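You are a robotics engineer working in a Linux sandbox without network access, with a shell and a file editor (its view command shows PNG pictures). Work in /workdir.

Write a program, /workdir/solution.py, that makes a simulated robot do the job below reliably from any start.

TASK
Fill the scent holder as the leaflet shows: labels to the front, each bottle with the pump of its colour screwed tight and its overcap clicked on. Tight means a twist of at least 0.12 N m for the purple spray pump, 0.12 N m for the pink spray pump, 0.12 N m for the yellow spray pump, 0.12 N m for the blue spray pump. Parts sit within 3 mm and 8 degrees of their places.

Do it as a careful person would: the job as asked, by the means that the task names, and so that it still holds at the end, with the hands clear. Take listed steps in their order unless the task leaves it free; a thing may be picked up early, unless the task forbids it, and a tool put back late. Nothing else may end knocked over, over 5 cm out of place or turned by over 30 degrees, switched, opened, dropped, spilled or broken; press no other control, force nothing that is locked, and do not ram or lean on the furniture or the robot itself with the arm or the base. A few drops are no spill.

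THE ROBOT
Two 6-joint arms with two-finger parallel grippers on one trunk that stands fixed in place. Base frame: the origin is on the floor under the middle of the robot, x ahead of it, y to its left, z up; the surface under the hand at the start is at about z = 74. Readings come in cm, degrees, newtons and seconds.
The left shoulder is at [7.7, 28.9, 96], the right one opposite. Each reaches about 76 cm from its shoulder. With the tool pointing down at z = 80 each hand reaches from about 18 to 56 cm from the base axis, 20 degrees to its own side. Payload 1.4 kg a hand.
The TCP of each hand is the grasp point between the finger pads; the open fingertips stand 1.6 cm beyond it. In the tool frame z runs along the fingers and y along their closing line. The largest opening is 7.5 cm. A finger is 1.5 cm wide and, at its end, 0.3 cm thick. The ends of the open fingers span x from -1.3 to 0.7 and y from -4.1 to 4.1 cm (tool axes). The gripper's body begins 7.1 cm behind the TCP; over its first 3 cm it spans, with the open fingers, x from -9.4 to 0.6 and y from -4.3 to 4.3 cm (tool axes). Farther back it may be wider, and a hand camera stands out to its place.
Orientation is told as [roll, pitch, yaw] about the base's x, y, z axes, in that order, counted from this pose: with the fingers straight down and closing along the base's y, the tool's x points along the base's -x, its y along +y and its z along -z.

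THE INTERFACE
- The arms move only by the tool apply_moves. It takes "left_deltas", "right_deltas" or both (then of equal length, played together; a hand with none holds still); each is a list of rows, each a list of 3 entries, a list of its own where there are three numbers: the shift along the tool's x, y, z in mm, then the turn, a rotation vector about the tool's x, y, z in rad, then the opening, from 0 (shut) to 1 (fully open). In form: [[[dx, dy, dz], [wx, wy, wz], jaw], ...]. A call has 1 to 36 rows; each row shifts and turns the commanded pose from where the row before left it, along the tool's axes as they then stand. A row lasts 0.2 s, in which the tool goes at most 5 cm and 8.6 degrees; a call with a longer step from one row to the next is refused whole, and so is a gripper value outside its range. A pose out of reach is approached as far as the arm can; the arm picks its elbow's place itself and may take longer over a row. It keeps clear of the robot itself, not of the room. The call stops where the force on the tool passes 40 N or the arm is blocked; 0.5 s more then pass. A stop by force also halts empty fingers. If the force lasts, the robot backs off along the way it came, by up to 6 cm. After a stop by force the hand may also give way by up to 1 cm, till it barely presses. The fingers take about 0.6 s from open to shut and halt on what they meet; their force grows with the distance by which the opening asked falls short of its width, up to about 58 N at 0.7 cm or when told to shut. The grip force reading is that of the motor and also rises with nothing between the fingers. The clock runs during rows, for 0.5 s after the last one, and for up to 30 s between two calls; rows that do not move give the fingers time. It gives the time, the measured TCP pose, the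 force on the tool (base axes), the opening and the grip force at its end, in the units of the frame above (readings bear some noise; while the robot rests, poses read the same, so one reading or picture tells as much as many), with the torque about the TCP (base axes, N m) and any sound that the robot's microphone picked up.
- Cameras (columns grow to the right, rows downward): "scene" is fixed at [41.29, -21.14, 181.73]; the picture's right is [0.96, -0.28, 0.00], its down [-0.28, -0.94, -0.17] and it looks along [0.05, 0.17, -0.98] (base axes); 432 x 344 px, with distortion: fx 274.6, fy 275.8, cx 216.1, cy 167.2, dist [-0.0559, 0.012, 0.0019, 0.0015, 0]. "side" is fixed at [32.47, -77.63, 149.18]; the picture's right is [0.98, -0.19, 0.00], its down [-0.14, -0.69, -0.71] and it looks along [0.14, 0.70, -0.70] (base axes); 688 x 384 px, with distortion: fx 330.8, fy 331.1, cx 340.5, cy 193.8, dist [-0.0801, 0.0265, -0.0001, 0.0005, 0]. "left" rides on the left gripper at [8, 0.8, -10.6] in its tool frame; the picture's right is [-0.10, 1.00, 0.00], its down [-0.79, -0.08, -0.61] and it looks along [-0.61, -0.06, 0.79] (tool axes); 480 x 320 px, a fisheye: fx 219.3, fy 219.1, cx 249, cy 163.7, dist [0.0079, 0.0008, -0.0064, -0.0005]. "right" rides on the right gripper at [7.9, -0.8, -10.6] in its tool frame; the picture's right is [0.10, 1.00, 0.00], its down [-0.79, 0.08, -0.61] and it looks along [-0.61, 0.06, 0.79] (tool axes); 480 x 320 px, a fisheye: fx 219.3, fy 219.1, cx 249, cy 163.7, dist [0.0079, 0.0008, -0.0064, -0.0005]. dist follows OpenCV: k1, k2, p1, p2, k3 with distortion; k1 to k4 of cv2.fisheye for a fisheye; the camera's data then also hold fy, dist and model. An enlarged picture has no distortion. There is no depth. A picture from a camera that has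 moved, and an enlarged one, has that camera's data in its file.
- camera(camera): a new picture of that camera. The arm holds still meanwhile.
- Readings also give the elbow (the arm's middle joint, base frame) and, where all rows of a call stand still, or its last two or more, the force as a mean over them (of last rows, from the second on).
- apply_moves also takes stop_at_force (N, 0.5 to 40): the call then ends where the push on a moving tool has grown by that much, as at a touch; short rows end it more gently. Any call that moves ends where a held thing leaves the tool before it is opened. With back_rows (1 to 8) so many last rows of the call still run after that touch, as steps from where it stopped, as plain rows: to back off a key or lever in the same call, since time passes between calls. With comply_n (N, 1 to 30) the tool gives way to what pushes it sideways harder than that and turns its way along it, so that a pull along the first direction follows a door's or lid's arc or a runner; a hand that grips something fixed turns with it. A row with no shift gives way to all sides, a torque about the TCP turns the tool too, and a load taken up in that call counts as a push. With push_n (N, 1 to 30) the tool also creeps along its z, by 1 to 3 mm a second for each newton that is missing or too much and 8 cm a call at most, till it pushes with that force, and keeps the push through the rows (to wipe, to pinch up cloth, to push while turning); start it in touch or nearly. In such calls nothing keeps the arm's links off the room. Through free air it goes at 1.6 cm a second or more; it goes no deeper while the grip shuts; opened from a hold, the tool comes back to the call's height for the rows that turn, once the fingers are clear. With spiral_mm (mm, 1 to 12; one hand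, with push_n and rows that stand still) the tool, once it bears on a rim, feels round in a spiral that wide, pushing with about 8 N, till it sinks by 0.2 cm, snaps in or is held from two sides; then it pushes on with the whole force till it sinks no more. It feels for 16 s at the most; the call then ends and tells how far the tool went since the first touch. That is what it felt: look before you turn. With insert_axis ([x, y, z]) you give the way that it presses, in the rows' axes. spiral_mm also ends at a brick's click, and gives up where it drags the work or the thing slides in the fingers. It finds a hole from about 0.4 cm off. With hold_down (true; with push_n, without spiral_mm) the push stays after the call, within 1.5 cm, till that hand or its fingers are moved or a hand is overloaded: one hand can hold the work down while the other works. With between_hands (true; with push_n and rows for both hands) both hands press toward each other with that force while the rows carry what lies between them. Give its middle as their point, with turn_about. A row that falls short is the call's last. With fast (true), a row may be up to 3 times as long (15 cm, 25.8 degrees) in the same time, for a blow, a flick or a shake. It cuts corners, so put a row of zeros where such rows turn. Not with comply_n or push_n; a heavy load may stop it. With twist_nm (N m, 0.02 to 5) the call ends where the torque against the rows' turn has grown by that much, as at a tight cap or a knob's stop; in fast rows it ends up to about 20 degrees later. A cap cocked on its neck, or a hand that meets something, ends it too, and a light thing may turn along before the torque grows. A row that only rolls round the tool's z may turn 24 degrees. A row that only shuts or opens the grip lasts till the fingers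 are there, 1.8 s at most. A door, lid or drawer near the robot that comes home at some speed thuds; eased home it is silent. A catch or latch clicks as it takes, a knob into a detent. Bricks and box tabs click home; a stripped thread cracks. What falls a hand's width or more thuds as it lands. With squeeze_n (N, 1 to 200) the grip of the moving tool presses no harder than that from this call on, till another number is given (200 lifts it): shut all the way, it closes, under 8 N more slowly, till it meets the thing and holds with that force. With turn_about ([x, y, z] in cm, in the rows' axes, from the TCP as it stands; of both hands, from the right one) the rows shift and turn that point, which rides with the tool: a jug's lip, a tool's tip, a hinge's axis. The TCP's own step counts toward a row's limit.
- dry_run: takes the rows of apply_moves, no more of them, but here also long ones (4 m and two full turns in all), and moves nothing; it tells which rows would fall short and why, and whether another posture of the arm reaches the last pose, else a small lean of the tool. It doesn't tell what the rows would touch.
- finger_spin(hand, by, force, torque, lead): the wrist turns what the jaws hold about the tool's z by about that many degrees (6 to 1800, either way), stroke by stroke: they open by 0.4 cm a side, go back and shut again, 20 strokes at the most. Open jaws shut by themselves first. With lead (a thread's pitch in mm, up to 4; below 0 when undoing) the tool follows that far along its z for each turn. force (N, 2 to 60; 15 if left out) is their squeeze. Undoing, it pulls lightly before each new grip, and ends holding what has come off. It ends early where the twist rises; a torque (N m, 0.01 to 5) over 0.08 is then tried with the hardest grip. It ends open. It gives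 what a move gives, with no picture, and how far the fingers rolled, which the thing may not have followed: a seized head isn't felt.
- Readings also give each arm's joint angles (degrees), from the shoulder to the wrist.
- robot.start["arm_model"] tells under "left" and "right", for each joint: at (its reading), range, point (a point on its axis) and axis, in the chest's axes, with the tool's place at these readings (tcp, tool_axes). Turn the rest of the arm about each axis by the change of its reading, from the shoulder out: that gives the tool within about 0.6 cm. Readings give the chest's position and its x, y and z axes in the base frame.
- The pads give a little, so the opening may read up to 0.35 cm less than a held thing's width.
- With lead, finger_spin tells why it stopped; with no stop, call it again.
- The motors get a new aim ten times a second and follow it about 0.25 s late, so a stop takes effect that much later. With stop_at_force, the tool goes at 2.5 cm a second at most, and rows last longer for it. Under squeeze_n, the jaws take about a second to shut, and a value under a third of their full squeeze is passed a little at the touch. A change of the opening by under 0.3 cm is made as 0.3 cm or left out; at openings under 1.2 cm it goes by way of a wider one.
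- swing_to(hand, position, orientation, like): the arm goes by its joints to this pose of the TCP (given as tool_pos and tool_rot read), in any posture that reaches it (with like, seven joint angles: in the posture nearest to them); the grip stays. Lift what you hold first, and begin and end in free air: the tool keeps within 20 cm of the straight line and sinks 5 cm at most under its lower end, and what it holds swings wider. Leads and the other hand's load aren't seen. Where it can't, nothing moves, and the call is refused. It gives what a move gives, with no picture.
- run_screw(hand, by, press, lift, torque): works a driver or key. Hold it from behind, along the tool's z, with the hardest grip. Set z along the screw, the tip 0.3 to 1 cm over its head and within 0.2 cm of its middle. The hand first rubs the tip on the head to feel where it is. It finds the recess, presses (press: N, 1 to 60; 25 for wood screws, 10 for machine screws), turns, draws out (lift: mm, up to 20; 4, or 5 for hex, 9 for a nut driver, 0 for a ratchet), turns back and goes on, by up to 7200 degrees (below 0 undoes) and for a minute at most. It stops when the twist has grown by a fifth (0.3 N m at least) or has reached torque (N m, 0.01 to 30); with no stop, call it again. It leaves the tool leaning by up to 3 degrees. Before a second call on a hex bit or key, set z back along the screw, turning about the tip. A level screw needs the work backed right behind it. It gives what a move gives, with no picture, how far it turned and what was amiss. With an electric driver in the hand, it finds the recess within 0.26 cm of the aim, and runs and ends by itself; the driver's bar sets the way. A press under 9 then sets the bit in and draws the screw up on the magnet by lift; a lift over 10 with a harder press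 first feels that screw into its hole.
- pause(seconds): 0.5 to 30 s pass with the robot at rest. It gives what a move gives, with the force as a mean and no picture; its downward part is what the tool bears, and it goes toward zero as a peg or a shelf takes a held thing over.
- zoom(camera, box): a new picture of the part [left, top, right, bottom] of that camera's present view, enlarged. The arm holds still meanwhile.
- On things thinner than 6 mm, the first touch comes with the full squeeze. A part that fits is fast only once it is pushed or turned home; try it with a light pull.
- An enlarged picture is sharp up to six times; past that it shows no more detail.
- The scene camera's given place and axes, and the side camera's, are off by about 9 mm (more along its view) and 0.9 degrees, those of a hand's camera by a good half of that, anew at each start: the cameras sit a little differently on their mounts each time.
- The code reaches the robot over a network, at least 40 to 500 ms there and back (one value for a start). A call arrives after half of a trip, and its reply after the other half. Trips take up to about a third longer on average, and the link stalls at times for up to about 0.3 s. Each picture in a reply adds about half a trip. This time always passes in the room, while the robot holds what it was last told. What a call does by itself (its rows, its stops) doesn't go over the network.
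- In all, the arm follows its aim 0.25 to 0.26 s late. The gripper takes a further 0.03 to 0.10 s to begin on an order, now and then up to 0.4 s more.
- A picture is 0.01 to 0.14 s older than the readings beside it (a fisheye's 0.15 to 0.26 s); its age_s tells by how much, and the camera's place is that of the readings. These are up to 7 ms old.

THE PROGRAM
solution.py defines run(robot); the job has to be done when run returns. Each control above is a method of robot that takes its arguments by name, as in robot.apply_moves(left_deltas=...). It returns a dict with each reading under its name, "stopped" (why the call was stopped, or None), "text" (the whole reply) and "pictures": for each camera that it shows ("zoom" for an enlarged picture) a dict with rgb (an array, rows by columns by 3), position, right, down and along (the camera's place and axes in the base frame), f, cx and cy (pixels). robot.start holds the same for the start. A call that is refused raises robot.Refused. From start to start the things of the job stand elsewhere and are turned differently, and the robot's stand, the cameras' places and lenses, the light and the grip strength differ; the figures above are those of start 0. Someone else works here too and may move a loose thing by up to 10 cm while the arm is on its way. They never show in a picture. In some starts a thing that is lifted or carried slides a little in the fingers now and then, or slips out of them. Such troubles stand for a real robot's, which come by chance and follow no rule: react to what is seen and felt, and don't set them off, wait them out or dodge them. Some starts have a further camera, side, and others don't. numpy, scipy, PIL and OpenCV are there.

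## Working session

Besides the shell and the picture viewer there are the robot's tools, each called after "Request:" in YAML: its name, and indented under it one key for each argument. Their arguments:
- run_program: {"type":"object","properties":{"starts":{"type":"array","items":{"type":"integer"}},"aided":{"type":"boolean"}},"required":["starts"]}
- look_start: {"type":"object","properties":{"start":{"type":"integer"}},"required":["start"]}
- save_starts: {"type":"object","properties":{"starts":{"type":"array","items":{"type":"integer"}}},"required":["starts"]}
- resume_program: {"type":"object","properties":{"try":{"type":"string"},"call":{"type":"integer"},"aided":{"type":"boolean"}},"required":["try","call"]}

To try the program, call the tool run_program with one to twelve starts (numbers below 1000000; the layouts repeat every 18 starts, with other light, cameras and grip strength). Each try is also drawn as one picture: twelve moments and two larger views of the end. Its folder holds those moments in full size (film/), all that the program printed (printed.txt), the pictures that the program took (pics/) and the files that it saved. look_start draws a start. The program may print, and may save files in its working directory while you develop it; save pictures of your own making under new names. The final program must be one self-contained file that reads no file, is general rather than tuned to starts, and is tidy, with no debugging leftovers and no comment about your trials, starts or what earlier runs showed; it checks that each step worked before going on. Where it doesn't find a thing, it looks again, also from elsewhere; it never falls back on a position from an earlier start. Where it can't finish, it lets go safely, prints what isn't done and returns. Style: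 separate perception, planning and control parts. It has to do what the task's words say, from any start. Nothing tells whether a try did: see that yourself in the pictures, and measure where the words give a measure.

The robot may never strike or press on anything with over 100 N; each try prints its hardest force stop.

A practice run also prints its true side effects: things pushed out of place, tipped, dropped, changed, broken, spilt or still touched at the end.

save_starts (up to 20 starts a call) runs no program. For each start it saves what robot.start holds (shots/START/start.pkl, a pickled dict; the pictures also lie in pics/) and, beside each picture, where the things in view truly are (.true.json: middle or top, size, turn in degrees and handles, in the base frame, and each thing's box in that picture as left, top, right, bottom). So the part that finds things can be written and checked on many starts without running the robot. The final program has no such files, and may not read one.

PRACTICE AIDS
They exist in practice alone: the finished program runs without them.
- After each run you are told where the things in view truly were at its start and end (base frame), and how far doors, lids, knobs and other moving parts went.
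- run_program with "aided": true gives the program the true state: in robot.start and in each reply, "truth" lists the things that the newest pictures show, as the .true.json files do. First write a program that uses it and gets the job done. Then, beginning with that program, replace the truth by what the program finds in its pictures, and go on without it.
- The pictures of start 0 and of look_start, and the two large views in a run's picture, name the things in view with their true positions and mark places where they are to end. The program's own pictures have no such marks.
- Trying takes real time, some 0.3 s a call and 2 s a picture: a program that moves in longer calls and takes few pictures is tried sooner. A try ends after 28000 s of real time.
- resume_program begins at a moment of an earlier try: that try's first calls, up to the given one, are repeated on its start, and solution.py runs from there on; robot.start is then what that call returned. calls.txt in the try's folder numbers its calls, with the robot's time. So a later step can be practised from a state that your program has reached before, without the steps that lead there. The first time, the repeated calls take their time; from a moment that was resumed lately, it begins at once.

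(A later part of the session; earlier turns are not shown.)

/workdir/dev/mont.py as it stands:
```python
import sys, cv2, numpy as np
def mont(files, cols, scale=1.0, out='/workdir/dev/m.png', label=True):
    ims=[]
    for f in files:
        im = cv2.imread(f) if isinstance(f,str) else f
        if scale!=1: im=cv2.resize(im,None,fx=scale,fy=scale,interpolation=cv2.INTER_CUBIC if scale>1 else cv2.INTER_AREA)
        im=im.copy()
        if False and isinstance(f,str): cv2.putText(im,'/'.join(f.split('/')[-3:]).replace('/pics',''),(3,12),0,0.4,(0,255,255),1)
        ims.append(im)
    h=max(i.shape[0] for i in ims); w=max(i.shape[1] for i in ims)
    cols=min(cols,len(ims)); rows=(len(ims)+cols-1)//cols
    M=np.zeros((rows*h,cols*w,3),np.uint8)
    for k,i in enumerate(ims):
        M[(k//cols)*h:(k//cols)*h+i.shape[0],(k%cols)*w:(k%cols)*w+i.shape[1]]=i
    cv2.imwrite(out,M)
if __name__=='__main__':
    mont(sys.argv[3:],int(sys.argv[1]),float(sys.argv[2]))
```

```bash
cd /workdir/dev; sed -n 1,340p src/5_job.py
```

```text
# ======================================================================================
# The job
# ======================================================================================

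def outline_box(thing, margin):
    """The corners of a box round the thing."""
    points = apply(thing.pose, np.vstack([solid.points for solid in thing.shape]))
    return corners(*zip(points.min(0) - margin, points.max(0) + margin))


class Job:
    # Offsets, along and across the camera's view, at which a fit is tried.
    SEARCH = np.array([(0, 0), (0.13, 0), (-0.13, 0), (0, 0), (0.26, 0), (-0.26, 0), (0.06, 0.1),
                       (0.06, -0.1), (-0.12, 0.1), (-0.12, -0.1), (0.38, 0), (-0.38, 0)])
    TURNING_SQUEEZE, HARDEST_SQUEEZE, TIGHT, MOST_TURNS = 31, 43, 0.17, 4
    ROUNDS, ATTEMPTS = 4, 6

    def __init__(self, robot):
        self.calibration = Calibration(robot.start)
        self.cameras = Cameras(robot, self.calibration)
        self.scene = Scene()
        self.planner = Planner(self.scene, self.calibration.models)
        self.arms = {hand: Arm(robot, hand, self.calibration.models[hand]) for hand in HANDS}
        self.busy = self.arms["left"]
        self.parked = set()
        self.held = self.grip = self.in_hand = None
        self.mishaps = 0

    # ---- moving about

    def travel(self, arm, goal):
        """Takes the hand through free air, with the other arm out of the way."""
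        for other in self.arms.values():
            if other is not arm:
                self.park(other)
        self.parked.discard(arm.hand)
        self.go(arm, goal)

    def spheres(self, arm):
        load = [load_spheres(self.held.kind, self.in_hand)] if self.held else []
        return np.vstack([hand_spheres(round(arm.width, 1)), *load])

    def go(self, arm, goal):
        self.busy = arm
        arm.regain_aim()
        before = arm.q
        arm.follow(self.planner.route(arm.hand, arm.tool, goal, self.spheres(arm), [self.held]))
        arm.learn(before, arm.sense)

    def park(self, arm):
        if arm.hand not in self.parked:
            self.go(arm, PARKED[arm.hand])
            self.parked.add(arm.hand)

    def withdraw(self, arm):
        """Rises straight up until hand and load are clear of all things."""
        for _ in range(7):
            above = shift(z=2) @ arm.tool
            room = gaps(arm.tool[None], self.spheres(arm), self.scene.bodies(self.held)).min()
            if room > 2 or np.isinf(self.planner.strain(arm.hand, above, 1)[0]):
                break
            arm.move(above, 1.0)

    # ---- looking

    def look(self, arm, points):
        """A close-up of these points, and the fingers as they stand in it."""
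        picture = self.cameras.close_up(arm.hand, arm.camera, points)
        return picture, Body(arm.fingers.shape, arm.model.tool(picture.joints))

    def view(self, points, **options):
        """Takes the nearer hand's camera to where it sees these points well."""
        arm = self.arms["left" if points[:, 1].mean() > 0 else "right"]
        self.travel(arm, self.planner.viewpoint(arm.hand, points, **options))
        return arm

    def sweep(self, upset=False):
        """Searches picture after picture for what is missing, and pauses after each."""
        for name in self.calibration.given:
            for arm in self.arms.values():
                self.park(arm)
            picture = self.cameras.overview(name)
            if upset and name == "scene":
                self.scene.review(picture, self.scene.loose(), upset=True)
            self.scene.survey(picture, upset=upset)
            yield
        for y, x in itertools.product((38, 13, -13, -38), (38, 58)):
            arm = self.view(corners((x - 6, x + 6), (y - 8, y + 8), [TABLE + 2]), lean=15, range_=38)
            self.scene.survey(self.cameras.overview(arm.hand), [arm.fingers], upset)
            yield

    def look_around(self, arm, thing, goal):
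        """Makes sure that nothing has been moved into the way down to this tool pose."""
        near = [other for other in self.scene.loose() if other not in (self.held, self.scene.stand)
                and np.linalg.norm(other.middle - goal[:3, 3]) < 24]
        self.scene.review(self.cameras.overview(arm.hand), near, [arm.fingers])
        room = gaps(goal[None], self.spheres(arm), self.scene.bodies(thing), floor=0).min()
        if room < -0.4:
            raise Setback(f"something is in the way of the {thing}")

    def sight_holder(self, name, picture, others):
        holder = self.scene.holder
        near = around(holder.pose, 4.5, range(-9, 10, 3))
        found = search(picture, holder.shape, near, (2, 2, 1.5, 3, 3, 4), others)
        if found.score > 0.3:
            found = fit(picture, Body(holder.shape, found.pose), (2, 2, 2, 4, 4, 4), others, 0.4)
        if found.score < 0.65:
            raise Setback("the holder does not show well")
        self.calibration.add(name, picture, found)
        return found.pose

    def sight_fingers(self, arm):
        for opening in (4.5, FULL_OPENING):
            arm.set_jaw(opening)
            arm.send([arm.aim] * 2)
            shape = finger_shape(round(arm.width, 2), 3)
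            picture, fingers = self.look(arm, apply(arm.tool, corners((-2, 2), (-5, 5), (-1, 2))))
            tries = [fit(picture, Body(shape, fingers.pose @ shift(x, y)), [0.6] * 6, (), 0.6,
                         fingers.pose) for x in (-0.5, 0, 0.5) for y in (-0.5, 0, 0.5)]
            found = max(tries, key=lambda result: result.score)
            if found.score > 0.3:
                self.calibration.add(arm.hand, picture, found, of_holder=False)

    def update_calibration(self):
        """Solves anew; what the scene camera found moves with that camera."""
        old = self.calibration.camera("scene")
        self.calibration.solve()
        new = self.calibration.camera("scene")
        for thing in self.scene.things:
            if thing.pose is not None:
                line_of_sight = new[:3, :3] @ apply(inverse(old), thing.middle)
                seen = new[:3, 3] + line_of_sight * (thing.middle[2] - new[2, 3]) / line_of_sight[2]
                thing.pose = shift(*seen - thing.middle) @ thing.pose
        self.scene.holder.pose = self.calibration.holder

    def calibrate(self):
        """Looks at the holder from many postures to learn where the hands truly are."""
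        scene, holder = self.scene, self.scene.holder
        self.calibration.holder = standing(*holder.pose[:2, 3], yaw_of(holder.pose))
        picture = self.cameras.close_up("scene", self.calibration.camera("scene"),
                                        outline_box(holder, 3))
        with suppress(*TROUBLE):
            self.sight_holder("scene", picture, scene.bodies(holder))
        plates = np.zeros((len(POCKETS), len(COLOURS)))
        for arm, side in zip(self.arms.values(), (1, -1)):
            views = [(0, 15, 36, 0), (40, 10, 32, 4), (30, 45, 30, -5), (0, 50, 34, 0),
                     (-35, 35, 28, 5), (-30, 0, 27, 0), (5, 25, 24, -4)]
            for k, (aside, lean, range_, y) in enumerate(views):
                target = apply(holder.pose, corners((-3, 3), side * y + np.arange(-8, 9, 4), [2]))
                with suppress(*TROUBLE):
                    self.travel(arm, self.planner.viewpoint(arm.hand, target, side * aside, lean,
                                                            range_, [holder]))
                    picture, fingers = self.look(arm, outline_box(holder, 3 if k < 2 else 1))
                    others = [*scene.bodies(holder), fingers]
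                    plates += read_plates(picture, self.sight_holder(arm.hand, picture, others),
                                          others)
                order = tuple(COLOURS[best] for best in plates.argmax(1))
                if len(set(order)) == len(order) and plates.max(1).min() > 0.5:
                    holder.plates = order
                if k == 0:
                    self.sight_fingers(arm)
                if k in (0, 2, len(views) - 1):
                    self.update_calibration()
        if not holder.plates:
            raise Setback("the holder's name plates cannot be read")

    def locate(self, arm, thing, leeway=2.0):
        """Finds a loose thing near where it is thought to be, from where the hand is now."""
        picture, fingers = self.look(arm, outline_box(thing, 0.7 * leeway + 0.3))
        in_stand = thing.kind == "pump" and not is_lying(thing.pose)
        others = [*self.scene.bodies(thing, self.scene.stand if in_stand else None), fingers]
        spread = Scene.NEAR_BY if lean_of(thing.pose) < 5 else Scene.ASKEW
        turned = leeway > 1 and (thing.kind == "bottle" or is_lying(thing.pose))
        poses = around(thing.pose, leeway, range(-45, 45, 9) if turned else [0])
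        found = search(picture, thing.shape, poses, spread, others)
        if found.score < 0.8:
            start = thing.pose if found.pose is None else found.pose
            better = track(picture, Body(thing.shape, start), spread, others)
            found = better if better.score > max(found.score, 0.75) else found
        if found.score < 0.5:
            raise Setback(f"the {thing} is not where it was")
        thing.pose = found.pose
        if thing.kind == "bottle":
            thing.note_label(picture, others)
        elif is_lying(thing.pose):
            thing.pose = levelled(thing.pose)

    def inspect(self, thing):
        """Looks at a loose thing from near by; a bottle from more sides till its label shows."""
        for aside in (0, 45, -45):
            arm = self.view(outline_box(thing, -0.7), aside=aside, but=[thing])
            height, upright = thing.pose[2, 3], lean_of(thing.pose) < 5
            self.locate(arm, thing)
            if upright:
                thing.pose = standing(*thing.pose[:2, 3], yaw_of(thing.pose), height)
            if thing.kind != "bottle" or thing.label_known or is_lying(thing.pose):
                break

    def spot_mounted(self, arm, thing):
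        """Tells whether a pump or cap is seen upright on its bottle, and takes note of it."""
        thing.pose = self.scene.goal(thing) @ shift(z=0.6 * ENGAGED[thing.kind])
        with suppress(*TROUBLE):
            height = self.sight_stack(arm, thing.colour, thing)[1]
            thing.placed = bool(height < self.scene.seat_height(thing) + ENGAGED[thing.kind])
            return True
        thing.pose = None
        return False

    def spot(self, thing, point):
        """Looks for a lost thing round a point, however it may rest there."""
        goal = self.scene.goal(thing)
        at_goal = np.linalg.norm((point - goal[:3, 3])[:2]) < 5
        box = point + corners((-4, 4), (-4, 4), (-1, 3))
        thing.pose, thing.label_odds = None, np.zeros(4)
        arm = self.view(box, lean=35 if at_goal else 15, range_=28)
        if at_goal and thing.kind != "bottle" and self.spot_mounted(arm, thing):
            return True
        picture, fingers = self.look(arm, point + corners((-7, 7), (-7, 7), (-2, 4)))
        steps = np.arange(-4.5, 4.6, 0.4)
        sets = self.scene.possible_poses(thing, True, point[0] + steps, point[1] + steps)
        if at_goal:
            sets.insert(0, around(goal, 1.5, heights=(0, 0.7, 1.4)))
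        found = self.scene.seek(picture, thing, sets, [fingers], rummage, Scene.NEAR_BY)
        if found.score < 0.55:
            return False
        thing.pose = found.pose
        off = inverse(goal) @ found.pose
        thing.placed = bool(thing.kind == "bottle" and np.linalg.norm(off[:2, 3]) < 1.2
                            and lean_of(off) < 6 and off[2, 3] < 0.8)
        return True

    def find(self, thing):
        """Looks for a lost thing: on the table, in its place, and where it was last."""
        leads = [apply(self.scene.goal(thing), (0, 0, 2))]
        if thing.pose is not None:
            leads.append(np.r_[thing.middle[:2], TABLE + 3])
        thing.pose, thing.placed = None, False
        for _ in self.sweep(upset=True):
            if thing.pose is not None:
                leads.insert(0, thing.middle)
            while leads:
                if self.spot(thing, leads.pop(0)):
                    return
        raise Setback(f"the {thing} cannot be found")

    def sight_stack(self, arm, colour, top=None):
        """The pose of a seated bottle as seen from here, and the height of its topmost part."""
        bottle, pump, cap = parts = self.scene.parts(colour)
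        picture, fingers = self.look(arm, apply(bottle.pose, corners((-2.6, 2.6), (-2.6, 2.6), (2, 13.5))))
        mounted = parts[:parts.index(top or bottle) + 1]
        heights = [apply(inverse(bottle.pose), part.pose[:3, 3])[2] for part in mounted]
        others = [*self.scene.bodies(*mounted), fingers]

        def stack(count):
            return sum((raised(part.shape, height)
                        for part, height in zip(mounted[:count], heights)), ())

        found = track(picture, Body(stack(3), bottle.pose), (0.5, 0.5, 0.4, 0.6, 0.6, 3), others,
                      bottle.pose)
        if top is not None and not top.done:
            heights[-1], score = height_on_axis(
                picture, top.shape, found.pose, self.scene.seat_height(top) + np.arange(0, 1.5, 0.28),
                [*others, Body(stack(-1), found.pose)])
            if score < 0.55:
                raise Setback(f"the {top} is not in its place")
            top.pose = bottle.pose @ shift(z=heights[-1])
            found = fit(picture, Body(stack(3), found.pose), (0.5, 0.5, 0.4, 0.4, 0.4, 3), others, 0.2)
        if found.score < 0.45:
            raise Setback(f"the {bottle} is not in its pocket")
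        return found.pose, heights[-1]

    def sight_axis(self, arm, colour, top, height):
        """An upright pose on the bottle's axis, this high above its foot."""
        return shift(*apply(self.sight_stack(arm, colour, top)[0], (0, 0, height)))

    def check_hold(self, arm):
        """Measures how the held thing sits in the fingers."""
        thing = self.held
        thing.pose = arm.tool @ self.in_hand
        if arm.width < 0.6:
            raise Setback(f"the {thing} has slipped out of the fingers")
        shape = pump_shape(thing.colour, tube=True) if thing.kind == "pump" else thing.shape
        if thing.kind == "bottle":
            ratio = (arm.width + 0.03) / HOLDS["bottle"].width
            shape = squeezed(shape, self.in_hand[1, :3], ratio if 0.9 < ratio < 1 else 1)
        for leeway in (1, 4):
            picture, fingers = self.look(arm, outline_box(Body(shape, thing.pose), leeway - 0.5))
            found = fit_held(picture, Body(shape, fingers.pose @ self.grip), fingers.pose,
                             [fingers, *self.scene.bodies(thing)], leeway)
            if found.score > 0.6:
                break
        if found.score < 0.45:
            raise Setback(f"the {thing} does not sit in the fingers as it should")
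        self.in_hand, thing.pose = inverse(fingers.pose) @ found.pose, found.pose
        change = to_twist(inverse(self.grip) @ self.in_hand)
        if np.linalg.norm(change[:3]) > 0.3 or np.linalg.norm(change[3:5]) > 0.05:
            self.grip = self.in_hand

    # ---- handling

    def pick(self, arm, thing, grasp):
        hold = HOLDS[thing.kind]
        arm.jaw = hold.opening
        self.travel(arm, shift(z=hold.rise) @ thing.pose @ grasp)
        self.locate(arm, thing, 1.5)
        self.look_around(arm, thing, thing.pose @ grasp)
        arm.settle(shift(z=hold.rise - 0.5) @ thing.pose @ grasp, within=0.35, tries=2, height=0.3)
        arm.move(shift(z=hold.poise) @ thing.pose @ grasp, 0.6)
        self.locate(arm, thing, 1.0)
        arm.settle(shift(z=hold.poise) @ thing.pose @ grasp, within=0.25, height=0.5)
        arm.move(shift(z=0.4) @ thing.pose @ grasp, 0.4)
        arm.settle(thing.pose @ grasp, within=0.15)
        self.locate(arm, thing, 0.6)
        arm.settle(thing.pose @ grasp, within=0.15)
        arm.set_jaw(0, hold.squeeze)
        if abs(arm.width - hold.width + 0.15) > 0.45:
            raise Setback(f"the fingers miss the {thing}")
        off = to_twist(inverse(arm.tool) @ thing.pose @ grasp)
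        self.in_hand = self.grip = from_twist(off * [1, 0, 1, 0, 1, 0]) @ inverse(grasp)
        self.held, self.mishaps = thing, 0
        arm.move(shift(z=hold.lift) @ arm.tool, 0.5, 2.2)
        self.check_hold(arm)

    def release(self, arm):
        thing, hold = self.held, HOLDS[self.held.kind]
        thing.pose = arm.tool @ self.in_hand
        self.held = None
        arm.set_jaw(hold.opening)
        arm.move(shift(z=hold.rise) @ arm.tool, 1.0, 3.6)

    def holding(self, T, height=0.0):
        """The tool pose that has the held thing this far above the pose T."""
        return shift(z=height) @ T @ inverse(self.in_hand)

    def set_down(self, arm, spot):
        """Puts the held thing on the table."""
        thing = self.held
        if thing.kind != "bottle":
```

```bash
cd /workdir/dev; sed -n '341,$p' src/5_job.py; cat dbg.py; cat build.py
```

```text
            spot = self.planner.best_yaw(arm.hand, thing, spot, self.in_hand)
        self.travel(arm, self.holding(spot, 5))
        self.check_hold(arm)
        self.look_around(arm, thing, self.holding(spot))
        middle = apply(self.in_hand, thing.shape[0].middle)
        arm.move(self.holding(spot, 1.6))
        arm.settle(self.holding(spot, 1.3), middle, 0.2, height=0.5)
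        arm.sink(self.holding(spot, -1), middle, lag=0.7)
        place = apply(arm.tool, middle) - apply(spot, thing.shape[0].middle)
        self.release(arm)
        thing.pose = shift(*place[:2]) @ spot

    def put_away(self, arm):
        """Lowers whatever is held to the table by feel, and lets go."""
        tool = self.planner.drop_off(arm.hand, self.held, np.clip(180 - lean_of(arm.tool), 10, 35))
        self.travel(arm, shift(z=10) @ tool)
        arm.sink(tool, FINGERTIP)
        self.release(arm)

    def feed(self, arm, sight, depth, point=(0, 0, 0), radius=0.0, ahead=0.0, within=0.04,
             onward=0.0):
        """Lowers the held thing past an edge; where it catches, it is lifted and tried again.

        `sight` measures the pose at which the thing is level with that edge. With `onward`,
        the thing must then go down freely to that depth.
        """
        along = arm.camera[:2, 2] / np.linalg.norm(arm.camera[:2, 2])
        offsets = (self.SEARCH * within / 0.04 + [ahead, 0]) @ [along, along[::-1] * [-1, 1]]
        gate = sight()
        for offset in offsets:
            lead = apply(self.in_hand, point)
            if arm.height(self.holding(gate), lead) < 0.25:
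                arm.hoist(self.holding(gate, 0.35), lead)
            arm.settle(shift(*offset) @ self.holding(gate, 0.5), lead, 0.22, 4, 0.6)
            gate = sight()
            lead = apply(self.in_hand, point)
            if arm.height(self.holding(gate), lead) > -0.3:
                arm.line_up(shift(*offset) @ self.holding(gate), lead, radius, within)
            if arm.plunge(self.holding(gate, -depth), lead) < depth - 0.38:
                if not onward or arm.sink(shift(*offset) @ self.holding(gate, -onward), lead) < 0.5:
                    return offset
                arm.move(shift(z=0.8 - arm.height(self.holding(gate), lead)) @ arm.tool, 1.0)
        raise Setback(f"the {self.held} does not go in")

    # ---- bottles

    def sight_pocket(self, arm, thing):
        """The bottle's goal as the hand's camera sees the holder from here."""
        self.check_hold(arm)
        holder, goal = self.scene.holder, self.scene.goal(thing)
        picture, fingers = self.look(arm, apply(goal, corners((-9, 9), (-4, 4), (0, 3))))
        found = track(picture, Body(holder.shape, holder.pose), (0.6, 0.6, 0.5, 0.7, 0.7, 1.5),
                      [*self.scene.bodies(holder), fingers], shift(*goal[:3, 3]))
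        if found.score < 0.4:
            raise Setback("the holder is not where it was")
        return found.pose @ inverse(holder.pose) @ goal

    def seat(self, arm, bottle):
        """Lowers the held bottle into its pocket."""
        goal, rim = self.scene.goal(bottle), HOLDER_HEIGHT - POCKET_FLOOR
        self.travel(arm, self.holding(goal, rim + 4))
        self.check_hold(arm)
        arm.move(self.holding(goal, rim + 1.3))
        goal = self.sight_pocket(arm, bottle)
        arm.settle(self.holding(goal, rim + 0.6), self.in_hand[:3, 3], 0.12, height=0.4)
        self.feed(arm, lambda: self.sight_pocket(arm, bottle) @ shift(z=rim - BOTTLE_BEVEL), 0.6,
                  radius=3.0)
        arm.sink(self.holding(goal, -0.1), self.in_hand[:3, 3], lag=0.8)
        self.release(arm)
        bottle.placed = True

    def check_seat(self, bottle):
        """Makes sure that the bottle stands on the floor of its pocket, its label to the front."""
        goal = bottle.pose = self.scene.goal(bottle)
        bottle.label_odds = np.array([2.0, 0, 0, 0])
        arm, box = self.busy, outline_box(bottle, -0.7)
        self.travel(arm, self.planner.viewpoint(
            arm.hand, box, -self.planner.bearing(arm.hand, goal[:3, 3]), 35, but=[bottle, self.scene.holder]))
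        self.locate(arm, bottle, 1.0)
        off = inverse(goal) @ bottle.pose
        if np.linalg.norm(off[:3, 3]) > 1.2:
            raise Setback(f"the {bottle} does not stand right in its pocket")
        bottle.placed = bottle.done = bool(abs(yaw_of(off)) < 8)
        if bottle.done:
            bottle.pose, bottle.label_odds = goal, np.array([8.0, 0, 0, 0])

    # ---- pumps

    def insert(self, arm, pump):
        """Threads the pump's tube into the bottle and sets its collar on the thread."""
        bottle = self.scene.bottles[pump.colour]
        mouth = bottle.pose @ shift(z=BOTTLE_HEIGHT)
        mouth = self.planner.best_yaw(arm.hand, pump, mouth, self.in_hand)

        def sight(height=0.0):
            self.check_hold(arm)
            return (self.sight_axis(arm, pump.colour, None, BOTTLE_HEIGHT + height)
                    @ pose(mouth[:3, :3]))

        self.travel(arm, self.holding(mouth, TUBE_LENGTH + 2))
        self.feed(arm, lambda: sight(TUBE_LENGTH), 0.7, (0, 0, -TUBE_LENGTH), within=0.11, onward=3.2)
        arm.sink(self.holding(sight(), 1.3), self.in_hand[:3, 3], step=0.6, lag=1.3)
        self.feed(arm, sight, BOTTLE_HEIGHT - THREAD_START + 0.2, ahead=0.17)
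        self.release(arm)
        pump.pose, pump.placed = bottle.pose @ shift(z=THREAD_START), True

    def screw(self, pump):
        """Turns the collar stroke by stroke until it is down and the twist has clearly risen."""
        stroke = self.planner.stroke(pump)
        arm, hold = self.arms[stroke.hand], HOLDS["pump"]
        headings = np.linspace(stroke.first - 8, stroke.last, (stroke.first - stroke.last) // 25 + 2)
        feet = np.array([self.scene.bottles[pump.colour].pose[:3, 3]] * 2)
        height = pump.pose[2, 3] - feet[0, 2]

        def sight(end):
            """Notes where the bottle is seen from one end of the stroke."""
            nonlocal height
            seen, height = self.sight_stack(arm, pump.colour, pump)
            feet[end] = apply(seen, (0, 0, height)) - height * UP
            if height > PUMP_SEAT + ENGAGED["pump"]:
                raise Setback(f"the {pump} is not on the thread")

        def at(heading, rise=0.0):
            share = (headings[0] - heading) / (headings[0] - headings[-1])
            return (shift(*feet[0] + share * (feet[1] - feet[0]) + (height + rise) * UP)
                    @ grasp_pose("pump", heading, stroke.lean))

        def swivel(first, last, step, rise=0.0):
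            between = np.linspace(first, last, int(abs(last - first) / step) + 2)
            arm.follow(np.array([at(heading, rise) for heading in between[1:]]))

        arm.jaw = hold.opening
        self.travel(arm, at(stroke.first, hold.rise))
        sight(slice(None))
        arm.move(at(stroke.first, 2.5))
        arm.settle(at(stroke.first, 2.5), within=0.25, height=0.3)
        arm.move(at(stroke.first), 1.0)
        swivel(stroke.first, headings[0], 4)
        free, squeeze, turned, stalls = [arm.twist], self.TURNING_SQUEEZE, 0, 0
        while turned < self.MOST_TURNS * 360:
            sight(0 if turned else slice(None))
            arm.settle(at(headings[0]), within=0.13)
            arm.set_jaw(0, squeeze)
            if abs(arm.width - hold.width + 0.15) > 0.45:
                raise Setback(f"the fingers miss the {pump}")
            twists, before = [], height
            for first, last in zip(headings, headings[1:]):
                swivel(first, last, 4, -0.1)
                twists.append(arm.twist)
                turned += first - last
                tight = len(twists) > 1 and min(twists[-2:]) - np.median(free) > self.TIGHT
                if tight:
                    break
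            arm.set_jaw(hold.opening - 0.4)
            sight([] if tight else 1)
            stalls = stalls + 1 if tight else 0
            if tight and (height < PUMP_SEAT + 0.2 or stalls > 1 and turned > 700):
                arm.move(at(last, hold.rise), 1.0, 2.6)
                pump.pose, pump.done = self.scene.goal(pump), True
                return
            if height > PUMP_SEAT + 0.15:
                free += twists
            elif before < PUMP_SEAT + 0.08:
                squeeze = min(squeeze + 6, self.HARDEST_SQUEEZE)
            start = arm.q
            swivel(last, headings[0], 7)
            arm.learn(start, arm.sense)
        raise Setback(f"the {pump} does not get tight")

    # ---- overcaps

    def cover(self, arm, cap):
        """Slips the cap over the pump's head and ferrule."""
        pump, head = self.scene.pumps[cap.colour], PUMP_HEIGHT - COLLAR_HEIGHT
        goal = self.planner.best_yaw(arm.hand, cap, self.scene.goal(cap), self.in_hand)

        def sight(height):
            self.check_hold(arm)
            return self.sight_axis(arm, cap.colour, pump, CAP_SEAT + height) @ pose(goal[:3, :3])

        self.travel(arm, self.holding(goal, head + 2.5))
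        self.feed(arm, lambda: sight(head), 0.7, within=0.08)
        self.feed(arm, lambda: sight(FERRULE_HEIGHT), FERRULE_HEIGHT)
        self.release(arm)
        cap.pose, cap.placed = self.scene.goal(cap), True

    def click(self, cap):
        """Presses on the cap with the shut fingers until it snaps home."""
        def snapped():
            return any(arm.heard("snap", "click") for arm in self.arms.values())

        def sight():
            seen, height = self.sight_stack(arm, cap.colour, cap)
            if height > CAP_SEAT + ENGAGED["cap"]:
                raise Setback(f"the {cap} sits too high on its pump")
            return apply(seen, (0, 0, height + CAP_HEIGHT))

        hand, tool = self.planner.pressing(cap, apply(cap.pose, (0, 0, CAP_HEIGHT)), self.busy.hand)
        arm = self.arms[hand]
        arm.jaw = HOLDS["cap"].opening
        self.travel(arm, shift(z=3) @ tool)
        tool = shift(*sight() - apply(tool, FINGERTIP)) @ tool
        if not snapped():
            arm.set_jaw(0, 10)
            arm.move(shift(z=1.0) @ tool, 1.0)
            arm.settle(shift(z=0.6) @ tool, FINGERTIP, 0.22)
            arm.line_up(tool, FINGERTIP, within=0.1)
            arm.plunge(shift(z=-1) @ tool, FINGERTIP, lag=0.7)
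            arm.press(FINGERTIP, range(5, 36, 3), snapped)
            arm.move(shift(z=3) @ arm.tool, 1.0)
            arm.set_jaw(HOLDS["cap"].opening)
            sight()
        cap.pose, cap.done = self.scene.goal(cap), snapped()

    # ---- the whole

    def prepare(self):
        """Finds all things and learns the arms' errors."""
        for hand, arm in self.arms.items():
            arm.swing(arm.model.joints(PARKED[hand])[0])
            self.parked.add(hand)
        for _ in self.sweep():
            if not self.scene.missing():
                break
        if self.scene.holder.pose is None:
            raise Setback("the holder cannot be found")
        self.calibrate()

    def carry(self, thing, put_in_place):
        """Takes a thing to its place, or to the table if it needs another grip."""
        if not self.held:
            self.inspect(thing)
        direct = (thing.kind != "bottle" or thing.label_known) and not (self.held and self.mishaps > 1)
        plan = self.planner.transfer(thing, direct, self.held and (self.busy.hand, self.in_hand))
        arm = self.arms[plan.hand]
        if not self.held:
            self.pick(arm, thing, plan.grasp)
        if plan.final:
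            put_in_place(arm, thing)
        else:
            self.set_down(arm, plan.goal)

    def free_hand(self, opening):
        """Gets the busy hand clear. What it holds it keeps, unless that may be stuck on a bottle."""
        arm = self.busy
        if self.held and arm.width < 0.6:
            self.held = None
        if self.held and self.held.kind in ENGAGED:
            off = apply(inverse(self.scene.goal(self.held)), apply(arm.tool, self.in_hand[:3, 3]))
            if np.linalg.norm(off[:2]) < 1.5 and off[2] < ENGAGED[self.held.kind] + 1.3:
                self.release(arm)
        if not self.held and arm.width > 0.6 and arm.jaw == 0:
            arm.set_jaw(max(opening, min(arm.width + 1, FULL_OPENING)))
        self.withdraw(arm)

    def recover(self, thing):
        """Finds out how things stand after a setback."""
        self.busy.send([self.busy.aim] * 4)
        self.free_hand(HOLDS[thing.kind].opening)
        self.mishaps += 1
        if self.held and self.mishaps < 4:
            self.check_hold(self.busy)
            return
        if self.held:
            self.put_away(self.busy)
        self.find(thing)

    def install(self, thing):
        """Puts a thing in its place and makes it fast, with as many new starts as it takes."""
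        put_in_place, make_fast = {"bottle": (self.seat, self.check_seat),
                                   "pump": (self.insert, self.screw),
                                   "cap": (self.cover, self.click)}[thing.kind]
        upset = thing.pose is None or bool(thing.troubles)
        for _ in range(self.ATTEMPTS):
            self.planner.variety = np.clip(len(thing.troubles) - 1, 0, 3)
            try:
                if upset:
                    self.recover(thing)
                if not thing.placed:
                    for arm in self.arms.values():
                        arm.sounds.clear()
                    self.carry(thing, put_in_place)
                if thing.placed:
                    make_fast(thing)
                if thing.done:
                    return
                upset = False
            except TROUBLE as trouble:
                thing.troubles.append(str(trouble))
                upset = True
                if isinstance(trouble, Impasse) and not self.held:
                    break
        self.let_go()

    def let_go(self):
        """Puts down what is held, and takes both hands away."""
        with suppress(*TROUBLE):
            self.free_hand(0)
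            if self.held:
                self.put_away(self.busy)
        for arm in self.arms.values():
            with suppress(*TROUBLE):
                self.park(arm)

    def work(self):
        """Bottles, pumps, caps. A thing that cannot be done now gets another turn later."""
        self.prepare()
        for step, _, colour in itertools.product(range(3), range(self.ROUNDS),
                                                 self.scene.holder.plates):
            *below, part = self.scene.parts(colour)[:step + 1]
            if not self.held and not part.done and all(other.done for other in below):
                self.install(part)


def run(robot):
    job = Job(robot)
    try:
        job.work()
    except TROUBLE as trouble:
        print(f"Stopped: {trouble}.")
    job.let_go()
    undone = [part for colour in COLOURS for part in job.scene.parts(colour) if not part.done]
    for part in undone:
        print(f"Not done: the {part}" + (f" ({part.troubles[-1]})." if part.troubles else "."))
    if not undone:
        print("The holder is filled.")
import pickle, io, time, os, base64, zlib, traceback
LOGF=open('log.txt','w',buffering=1); NC=[0]; NP=[0]; RAW=[]; CLK=[0]; T0=time.time()
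def say(*a):
    LOGF.write('[%d %.0fs] '%(NC[0],CLK[0])+' '.join(np.array2string(x,precision=2,suppress_small=True,max_line_width=200) if isinstance(x,np.ndarray) else ('%.2f'%x if isinstance(x,float) else str(x)) for x in a)+'\n')
def pz(T): return 'xyz %s yaw %.1f lean %.1f'%(T[:3,3].round(2),yaw_of(T),lean_of(T))
def tz(T): return 'xyz %s head %.0f lean %.0f'%(T[:3,3].round(1),np.degrees(np.arctan2(-T[0,1],T[1,1])),180-lean_of(T))
class Spy:
    def __init__(s,r): s.r=r; s.start=r.start; s.Refused=r.Refused; s.last=None
    def __getattr__(s,n):
        f=getattr(s.r,n)
        def g(**k):
            r=f(**k); NC[0]+=1; CLK[0]=r.get('clock',CLK[0]); s.last=r
            if r.get('stopped'): say('STOP',r['stopped'])
            for l in r['text'].split('\n'):
                if any(w in l.lower() for w in ('sound','click','thud','crack','heard','short','slid','left the')): say('TEXT',l[:300])
            RAW.append((NC[0],n,k,{a:b for a,b in r.items() if a!='pictures'}))
            return r
        return g
def shot(picture,bodies=(),others=(),tag=''):
    im=np.clip(picture.rgb[...,::-1]*230,0,255).astype(np.uint8).copy()
    for b in bodies:
        for e in visible_edges(picture,b,[o for o in others if o is not b]):
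            off,q=find_edge(picture,e,3)
            for x,f,s in zip(e.pixels,off,q):
                ok=s>.3 and abs(f)<1.8
                cv2.circle(im,tuple(int(round(v)) for v in x),1,(0,255,0) if ok else (0,0,255),-1)
    if picture.joints is not None: im=im[::-1,::-1].copy()
    cv2.putText(im,'%d %s'%(NC[0],tag),(3,14),0,0.5,(0,255,255),1); NP[0]+=1
    cv2.imwrite('o%04d_%03d.jpg'%(NC[0],NP[0]),im)
DEPTH=[0]
def _wrap_fit(f,name):
    def g(picture,*a,**k):
        DEPTH[0]+=1
        try: r=f(picture,*a,**k)
        finally: DEPTH[0]-=1
        if DEPTH[0]==0:
            keep_case(name,picture,a,k,r)
            shape=a[0].shape if name=='fit' else a[0]; others=a[2 if name=='fit' else 3] if len(a)>(2 if name=='fit' else 3) else k.get('others',())
            if shape[0].paint!='dark' and picture.rgb.shape[0]<700:
                shot(picture,[Body(shape,r.pose)] if r.pose is not None else [],others,'%s %s %.2f'%(name,shape[0].paint,r.score))
            if shape[0].paint!='dark': say('   ',name,shape[0].paint,float(r.score),pz(r.pose) if r.pose is not None else None)
        return r
    return g
fit=_wrap_fit(fit,'fit'); track=_wrap_fit(track,'fit'); search=_wrap_fit(search,'search')
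_ha=height_on_axis
def height_on_axis(picture,shape,base,heights,others):
    DEPTH[0]+=1; r=_ha(picture,shape,base,heights,others); DEPTH[0]-=1; say('    axis fit ',float(r[0]),float(r[1])); shot(picture,[Body(shape,base@shift(z=r[0]))],others,'axis %.2f %.2f'%r); return r
_settle=Arm.settle
def _s(self,goal,*a,**k):
    n=NC[0]; p=a[0] if a else k.get('point',(0,0,PAD)); m=self.miss(goal,p); r=_settle(self,goal,*a,**k); say('    settle',m[:3],'->',self.miss(goal,p)[:3],float(r),'in',NC[0]-n); return r
Arm.settle=_s
_lu=Arm.line_up; PL=[0]
def _l(self,goal,p,*a,**k):
    n=NC[0]; m=self.miss(goal,p); r=_lu(self,goal,p,*a,**k); PL[0]+=1; say('    line_up',m[:3],'->',self.miss(goal,p)[:3],float(r),'in',NC[0]-n); return r
Arm.line_up=_l
def _mk(name):
    f=getattr(Arm,name)
    def g(self,goal,p,*a,**k):
        n=NC[0]; r=f(self,goal,p,*a,**k); say('   ','hoist' if len(a)>1 and a[1]==-1 else name,float(r),self.miss(goal,p)[:3],self.force,'in',NC[0]-n); return r
    setattr(Arm,name,g)
_mk('plunge'); _mk('sink')
_tw=Arm.twist.fget
Arm.twist=property(lambda self:(say('    twist %.3f head %.0f'%(_tw(self),heading_of(self.tool)),self.force),_tw(self))[1])
_sc=Job.sight_stack
Job.sight_stack=lambda self,arm,*p:(lambda r:(say('  stack',float(r[1]),pz(r[0])),r)[1])(_sc(self,arm,*p))
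_fd=Job.feed
def _f(self,arm,sight,depth,*a,**k):
    n=PL[0]; r=_fd(self,arm,sight,depth,*a,**k)
    say('FED',self.held,float(depth),'tries',PL[0]-n,r); return r
Job.feed=_f
_st=Planner.stroke
Planner.stroke=lambda self,*a:(lambda r:(say(r),r)[1])(_st(self,*a))
_pr=Arm.press
def _p(self,point,forces,done,*a):
    s=self.tool; return _pr(self,point,forces,lambda:(say('    press',self.force,self.miss(s,point)[:3],self.sounds),done())[1],*a)
Arm.press=_p
STATES=[]
_send=Arm.send
def _sd(self,aims,**k):
    r=_send(self,aims,**k); STATES.append((NC[0],self.hand,self.q,self.aim.copy(),self.aim_known,self.force,np.array(self.reading[self.hand+'_ft_torque']),self.chain.jacobian(self.q,self.chain.forward(self.q)[0][0,:3,3]))); return r
Arm.send=_sd
def _trace(cls,names):
    for n in names:
        def mk(f,n):
            def g(self,*a,**k):
                say(n,*[tz(x) if isinstance(x,np.ndarray) and x.shape==(4,4) else getattr(x,'hand',x) for x in a if not isinstance(x,(list,Picture))]); return f(self,*a,**k)
            return g
        if hasattr(cls,n): setattr(cls,n,mk(getattr(cls,n),n))
_trace(Job,'calibrate inspect pick release go seat check_seat set_down put_away insert screw cover click recover find spot withdraw let_go'.split())
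_si=Setback.__init__
def _sb(self,*a):
    _si(self,*a); say('SETBACK',*a,[f.name for f in traceback.extract_stack()[:-1] if len(f.name)>3 and f.name not in ('main','<module>')][-4:])
Setback.__init__=_sb
_fh=fit_held
def fit_held(picture,body,tool,others,leeway):
    DEPTH[0]+=1
    try: r=_fh(picture,body,tool,others,leeway)
    finally: DEPTH[0]-=1
    keep_case('held',picture,(body,tool,others,leeway),{},r); shot(picture,[Body(body.shape,r.pose)],others,'held %.2f'%r.score)
    d=to_twist(inverse(inverse(tool)@body.pose)@inverse(tool)@r.pose)
    say('    held',leeway,float(r.score),d[:3],np.degrees(d[3:]),pz(r.pose)); return r
_tf=Planner.transfer
def _t(self,thing,*a):
    r=_tf(self,thing,*a); say('PLAN',thing,pz(thing.pose),r.hand,tz(thing.pose@r.grasp),'final' if r.final else pz(r.goal)); return r
Planner.transfer=_t
_rv=Scene.review
def _r(self,picture,things,*a,**k):
    old=[t.pose for t in things]; DEPTH[0]+=1
    try: _rv(self,picture,things,*a,**k)
    finally: DEPTH[0]-=1
    for t,o in zip(things,old):
        if t.pose is not o: say('MOVED',t,pz(o),'->',pz(t.pose)); shot(picture,[Body(t.shape,t.pose)],(),'moved')
Scene.review=_r
_sv=Scene.survey
def _v(self,picture,*a,**k):
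    m=self.missing(); _sv(self,picture,*a,**k); say('SURVEY',[str(t) for t in m if t.pose is not None],'missing',[str(t) for t in self.missing()])
Scene.survey=_v
_in=Job.install
def _i(self,thing):
    say('INSTALL',thing); _in(self,thing); say('DONE' if thing.done else 'FAILED',thing,thing.troubles[-1:]); checkpoint(self,thing.colour+thing.kind)
Job.install=_i
_rc=Job.recover
def _rr(self,thing):
    say('TROUBLE',thing,thing.troubles[-1:]); checkpoint(self,'rec'); return _rc(self,thing)
Job.recover=_rr
_pp=Job.prepare
def _ppp(self):
    _pp(self)
    for t in self.scene.things: say(t,pz(t.pose) if t.pose is not None else None)
    checkpoint(self,'cal')
Job.prepare=_ppp
class _P(pickle.Pickler):
    def persistent_id(s,o):
        if isinstance(o,Spy): return 'robot'
        if isinstance(o,type) and globals().get(o.__name__) is o and o.__module__==Job.__module__: return o.__name__
CASES=[]; NZ=[0]
_zoom=Cameras.zoom
def _z(self,name,low,high):
    p=_zoom(self,name,low,high); p.src=(NZ[0],name,self.gains[name]); NZ[0]+=1; return p
Cameras.zoom=_z
def _key(b): return b
def keep_case(name,picture,a,k,r):
    if hasattr(picture,'src'):
        b=io.BytesIO(); _P(b).dump(dict(n=NC[0],name=name,src=picture.src,focal=picture.focal,centre=picture.centre,camera=picture.camera,joints=picture.joints,a=a,k=k,r=r)); CASES.append(zlib.compress(b.getvalue()))
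def checkpoint(job,tag):
    b=io.BytesIO(); job.cameras.lenses={n:{**{k:v for k,v in d.items()},'rgb':np.zeros(d['rgb'].shape,np.uint8)} for n,d in job.cameras.lenses.items()}
    _P(b).dump(job); open('ck_%04d_%s.b64'%(NC[0],tag),'w').write(base64.b64encode(zlib.compress(b.getvalue())).decode()); say('CHECKPOINT',tag)
def restore(robot,text,n):
    class U(pickle.Unpickler):
        def persistent_load(s,p): return robot if p=='robot' else globals()[p]
    NC[0]=n; return U(io.BytesIO(zlib.decompress(base64.b64decode(text)))).load()
def guarded(main):
    def run(robot):
        try: main(Spy(robot))
        except Exception as e: say('EXC',[(f.name,f.lineno) for f in traceback.extract_tb(e.__traceback__) if len(f.name)>3],repr(e)); print(repr(e)[:150])
        say('END real %.0f s'%(time.time()-T0)); pickle.dump(RAW,open('raw.pkl','wb')); pickle.dump(STATES,open('states.pkl','wb')); pickle.dump((NZ[0],CASES),open('cases.pkl','wb'))
    return run
import glob,sys,subprocess
src=''.join(open(f).read() for f in sorted(glob.glob('/workdir/dev/src/[1-9]_*.py')))
for extra in sys.argv[1:]:
    if ':' in extra:
        r,t=extra.split(':'); f=sorted(glob.glob(f'/workdir/runs/{r}*/ck_*{t}*.b64'))[0]; n=int(f.split('ck_')[1][:4]); print(f.split('/')[-2],n)
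        src+='\nCK=(%r,%d)\n'%(open(f).read(),n)
    else: src+='\n\n'+open('/workdir/dev/'+extra).read()
open('/workdir/solution.py','w').write(src)
subprocess.run('cd /workdir && python3 -c "import solution"',shell=True)
```

```bash
cd /workdir/dev; cat lg.sh ov.sh; echo; ./lg.sh 039_start14 305 400 v | cut -c1-220
```

```text
#!/bin/bash
# lg.sh run from to : log lines between call numbers (v as 4th argument: with fits)
cd $(ls -d /workdir/runs/$1* | head -1); awk -v a=$2 -v b=$3 '/^\[/{n=substr($1,2)+0} n>=a&&n<=b' log.txt | if [ "$4" = v ]; then cat; else grep -v " fit \| search "; fi | sed 's/\[ */[/g; s/  */ /g' | cut -c1-150
#!/bin/bash
# ov.sh dir from to [cols scale]
cd $(ls -d /workdir/runs/$1* | head -1); python3 /workdir/dev/mont.py ${4:-5} ${5:-0.7} $(ls o*.jpg | awk -v a=$2 -v b=$3 '{n=substr($0,2,4)+0; if(n>=a&&n<=b)print}' | head -${6:-20})

[308 511s] plunge -0.14 [0.13 -0.12 0.14] [-5.6 3.7 -0.3] in 5
[308 511s] FED blue bottle 0.60 tries 1 [0. 0.]
[312 517s] sink 0.04 [-0.05 0.17 -0.04] [-0.1 -1.3 2.9] in 4
[312 517s] release left
[315 524s] check_seat blue bottle
[315 524s] go left xyz [42.6 -1.9 89. ] head -0 lean 30
[317 526s] search blue 0.98 xyz [48.97 -1.41 74.89] yaw -89.6 lean 0.5
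[317 526s] DONE blue bottle []
[317 526s] CHECKPOINT bluebottle
[317 526s] INSTALL purple pump
[317 526s] inspect purple pump
[317 526s] go left xyz [19. 50. 97.] head 58 lean 0
[319 535s] go right xyz [51. -24.3 93.3] head 7 lean 20
[321 542s] search purple 0.76 xyz [55.69 -24.22 81.2 ] yaw 57.2 lean 0.4
[321 542s] fit purple 0.89 xyz [55.72 -24.22 81.16] yaw 58.0 lean 0.6
[321 542s] PLAN purple pump xyz [55.72 -24.22 81.41] yaw 58.0 lean 0.0 right xyz [55.3 -24.8 83.2] head 58 lean 50 final
[321 542s] pick right purple pump xyz [-0.7 0. 1.8] head -0 lean 50
[321 542s] go right xyz [55.3 -24.8 88.7] head 58 lean 50
[323 546s] search purple 0.00 None
[323 546s] fit purple 0.99 xyz [55.72 -24.39 81.1 ] yaw 57.1 lean 0.1
[325 548s] settle [-0.32 -0.11 -0.96] -> [-0.06 0.03 -0.53] 0.18 in 1
[327 551s] search purple 0.00 None
[327 551s] fit purple 0.55 xyz [55.12 -24.22 80.35] yaw 57.2 lean 0.0
[327 551s] SETBACK the purple pump is not where it was ['install', 'carry', 'pick', 'locate']
[327 551s] TROUBLE purple pump ['the purple pump is not where it was']
[327 551s] CHECKPOINT rec
[327 551s] recover purple pump
[328 554s] withdraw right
[330 557s] find purple pump
[330 557s] go right xyz [19. -50. 97.] head -58 lean 0
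[341 566s] fit purple 1.00 xyz [56.09 -23.97 81.41] yaw 57.9 lean 0.1
[341 566s] SURVEY ['purple pump'] missing []
[341 566s] spot purple pump [56.09 -23.97 82.42]
[341 566s] go right xyz [48.4 -24.6 96.3] head 7 lean 20
[343 576s] search purple 0.70 xyz [55.66 -24.3 81.22] yaw 57.9 lean 0.3
[343 576s] fit purple 0.96 xyz [55.72 -24.31 81.15] yaw 58.7 lean 1.0
[343 576s] fit purple 0.59 xyz [55.83 -24.13 81.06] yaw 57.3 lean 10.2
[343 576s] fit purple 0.49 xyz [55.62 -24.65 81.4 ] yaw 57.2 lean 24.0
[343 576s] fit purple 0.67 xyz [55.35 -24.36 81.23] yaw 60.7 lean 16.1
[343 576s] fit purple 0.83 xyz [55.78 -24.29 81.23] yaw 57.1 lean 10.3
[343 576s] search purple 0.00 None
[343 576s] search purple 0.00 None
[343 576s] inspect purple pump
[343 576s] go right xyz [50.6 -24.6 93.1] head 7 lean 20
[345 578s] search purple 0.76 xyz [55.66 -24.48 81.22] yaw 54.5 lean 0.9
[345 578s] fit purple 0.90 xyz [55.68 -24.48 81.19] yaw 54.0 lean 0.8
[345 578s] SETBACK no hand can bring the purple pump to its place ['work', 'install', 'carry', 'transfer']
[345 578s] let_go
[345 578s] withdraw right
[345 578s] go right xyz [19. -50. 97.] head -58 lean 0
[346 586s] FAILED purple pump ['no hand can bring the purple pump to its place']
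[346 586s] CHECKPOINT purplepump
[346 586s] INSTALL pink pump
[346 586s] inspect pink pump
[346 586s] go right xyz [55.5 -16. 92.3] head 15 lean 30
[349 594s] search pink 0.81 xyz [61.5 -14.85 81.18] yaw 54.1 lean 0.2
[349 594s] PLAN pink pump xyz [61.5 -14.85 81.41] yaw 54.1 lean 0.0 right xyz [61. -14.6 83.3] head -26 lean 40 final
[349 594s] pick right pink pump xyz [-0.1 0.6 1.9] head -80 lean 40
[349 594s] go right xyz [61. -14.6 88.8] head -26 lean 40
[351 598s] search pink 0.93 xyz [61.45 -14.82 81.08] yaw 57.4 lean 0.8
[353 600s] settle [-0.04 0.05 -1.23] -> [-0.11 0.24 -0.34] 0.29 in 1
[355 602s] search pink 0.92 xyz [61.63 -14.9 80.85] yaw 53.3 lean 0.5
[356 604s] settle [0.4 -0.16 0.64] -> [0.2 0.07 0.23] 0.24 in 1
[362 617s] settle [0.26 0.11 0.01] -> [-0.13 0.01 -0.02] 0.13 in 5
[363 617s] search pink 0.93 xyz [61.75 -14.93 81.01] yaw 49.4 lean 0.7
[367 625s] settle [-0.01 -0.01 0.14] -> [-0.08 0.01 0.13] 0.15 in 4
[373 638s] held 1 0.96 [-0.01 0.02 0. ] [0.3 0.16 0.02] xyz [61.67 -14.87 90.12] yaw 49.2 lean 0.4
[373 638s] insert right pink pump
[373 638s] go right xyz [48.4 12.7 95.2] head 46 lean 41
[375 645s] held 1 0.73 [-0. 0.02 -0. ] [0.34 0.04 -0.01] xyz [48.8 13.08 93.32] yaw 125.1 lean 0.3
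[376 645s] fit pink 0.86 xyz [48.62 12.81 74.6 ] yaw -89.3 lean 0.5
[376 645s] stack 0.00 xyz [48.62 12.81 74.6 ] yaw -89.3 lean 0.5
[380 652s] settle [0.01 -0.29 -1.59] -> [0.01 0.12 0.35] 0.24 in 4
[381 652s] held 1 0.76 [0. 0.01 -0.01] [0.06 -0. 0. ] xyz [48.83 12.78 91.36] yaw 125.6 lean 0.3
[382 652s] fit pink 0.82 xyz [48.88 12.66 74.67] yaw -89.7 lean 0.2
[382 652s] stack 0.00 xyz [48.88 12.66 74.67] yaw -89.7 lean 0.2
[383 654s] hoist -0.00 [0.16 -0.14 -0. ] [1.5 1.9 -1.7] in 1
[387 660s] hoist -0.57 [-0.17 -0.08 -0.57] [1.9 1.4 -0.7] in 1
[389 662s] line_up [0.14 -0.07 -0.08] -> [-0.14 -0.15 -0.82] 0.06 in 7
[395 671s] plunge -0.09 [0.3 0.26 0.09] [-3.1 -2.9 0.4] in 6
[399 677s] sink 0.07 [0.3 0.05 -0.07] [2.7 2.9 1.8] in 4
[399 677s] FED pink pump 0.70 tries 1 [0. 0.]
[400 677s] held 1 0.88 [0. 0.01 -0.01] [0.15 0. 0.01] xyz [48.67 12.62 88.15] yaw 125.8 lean 0.4
```

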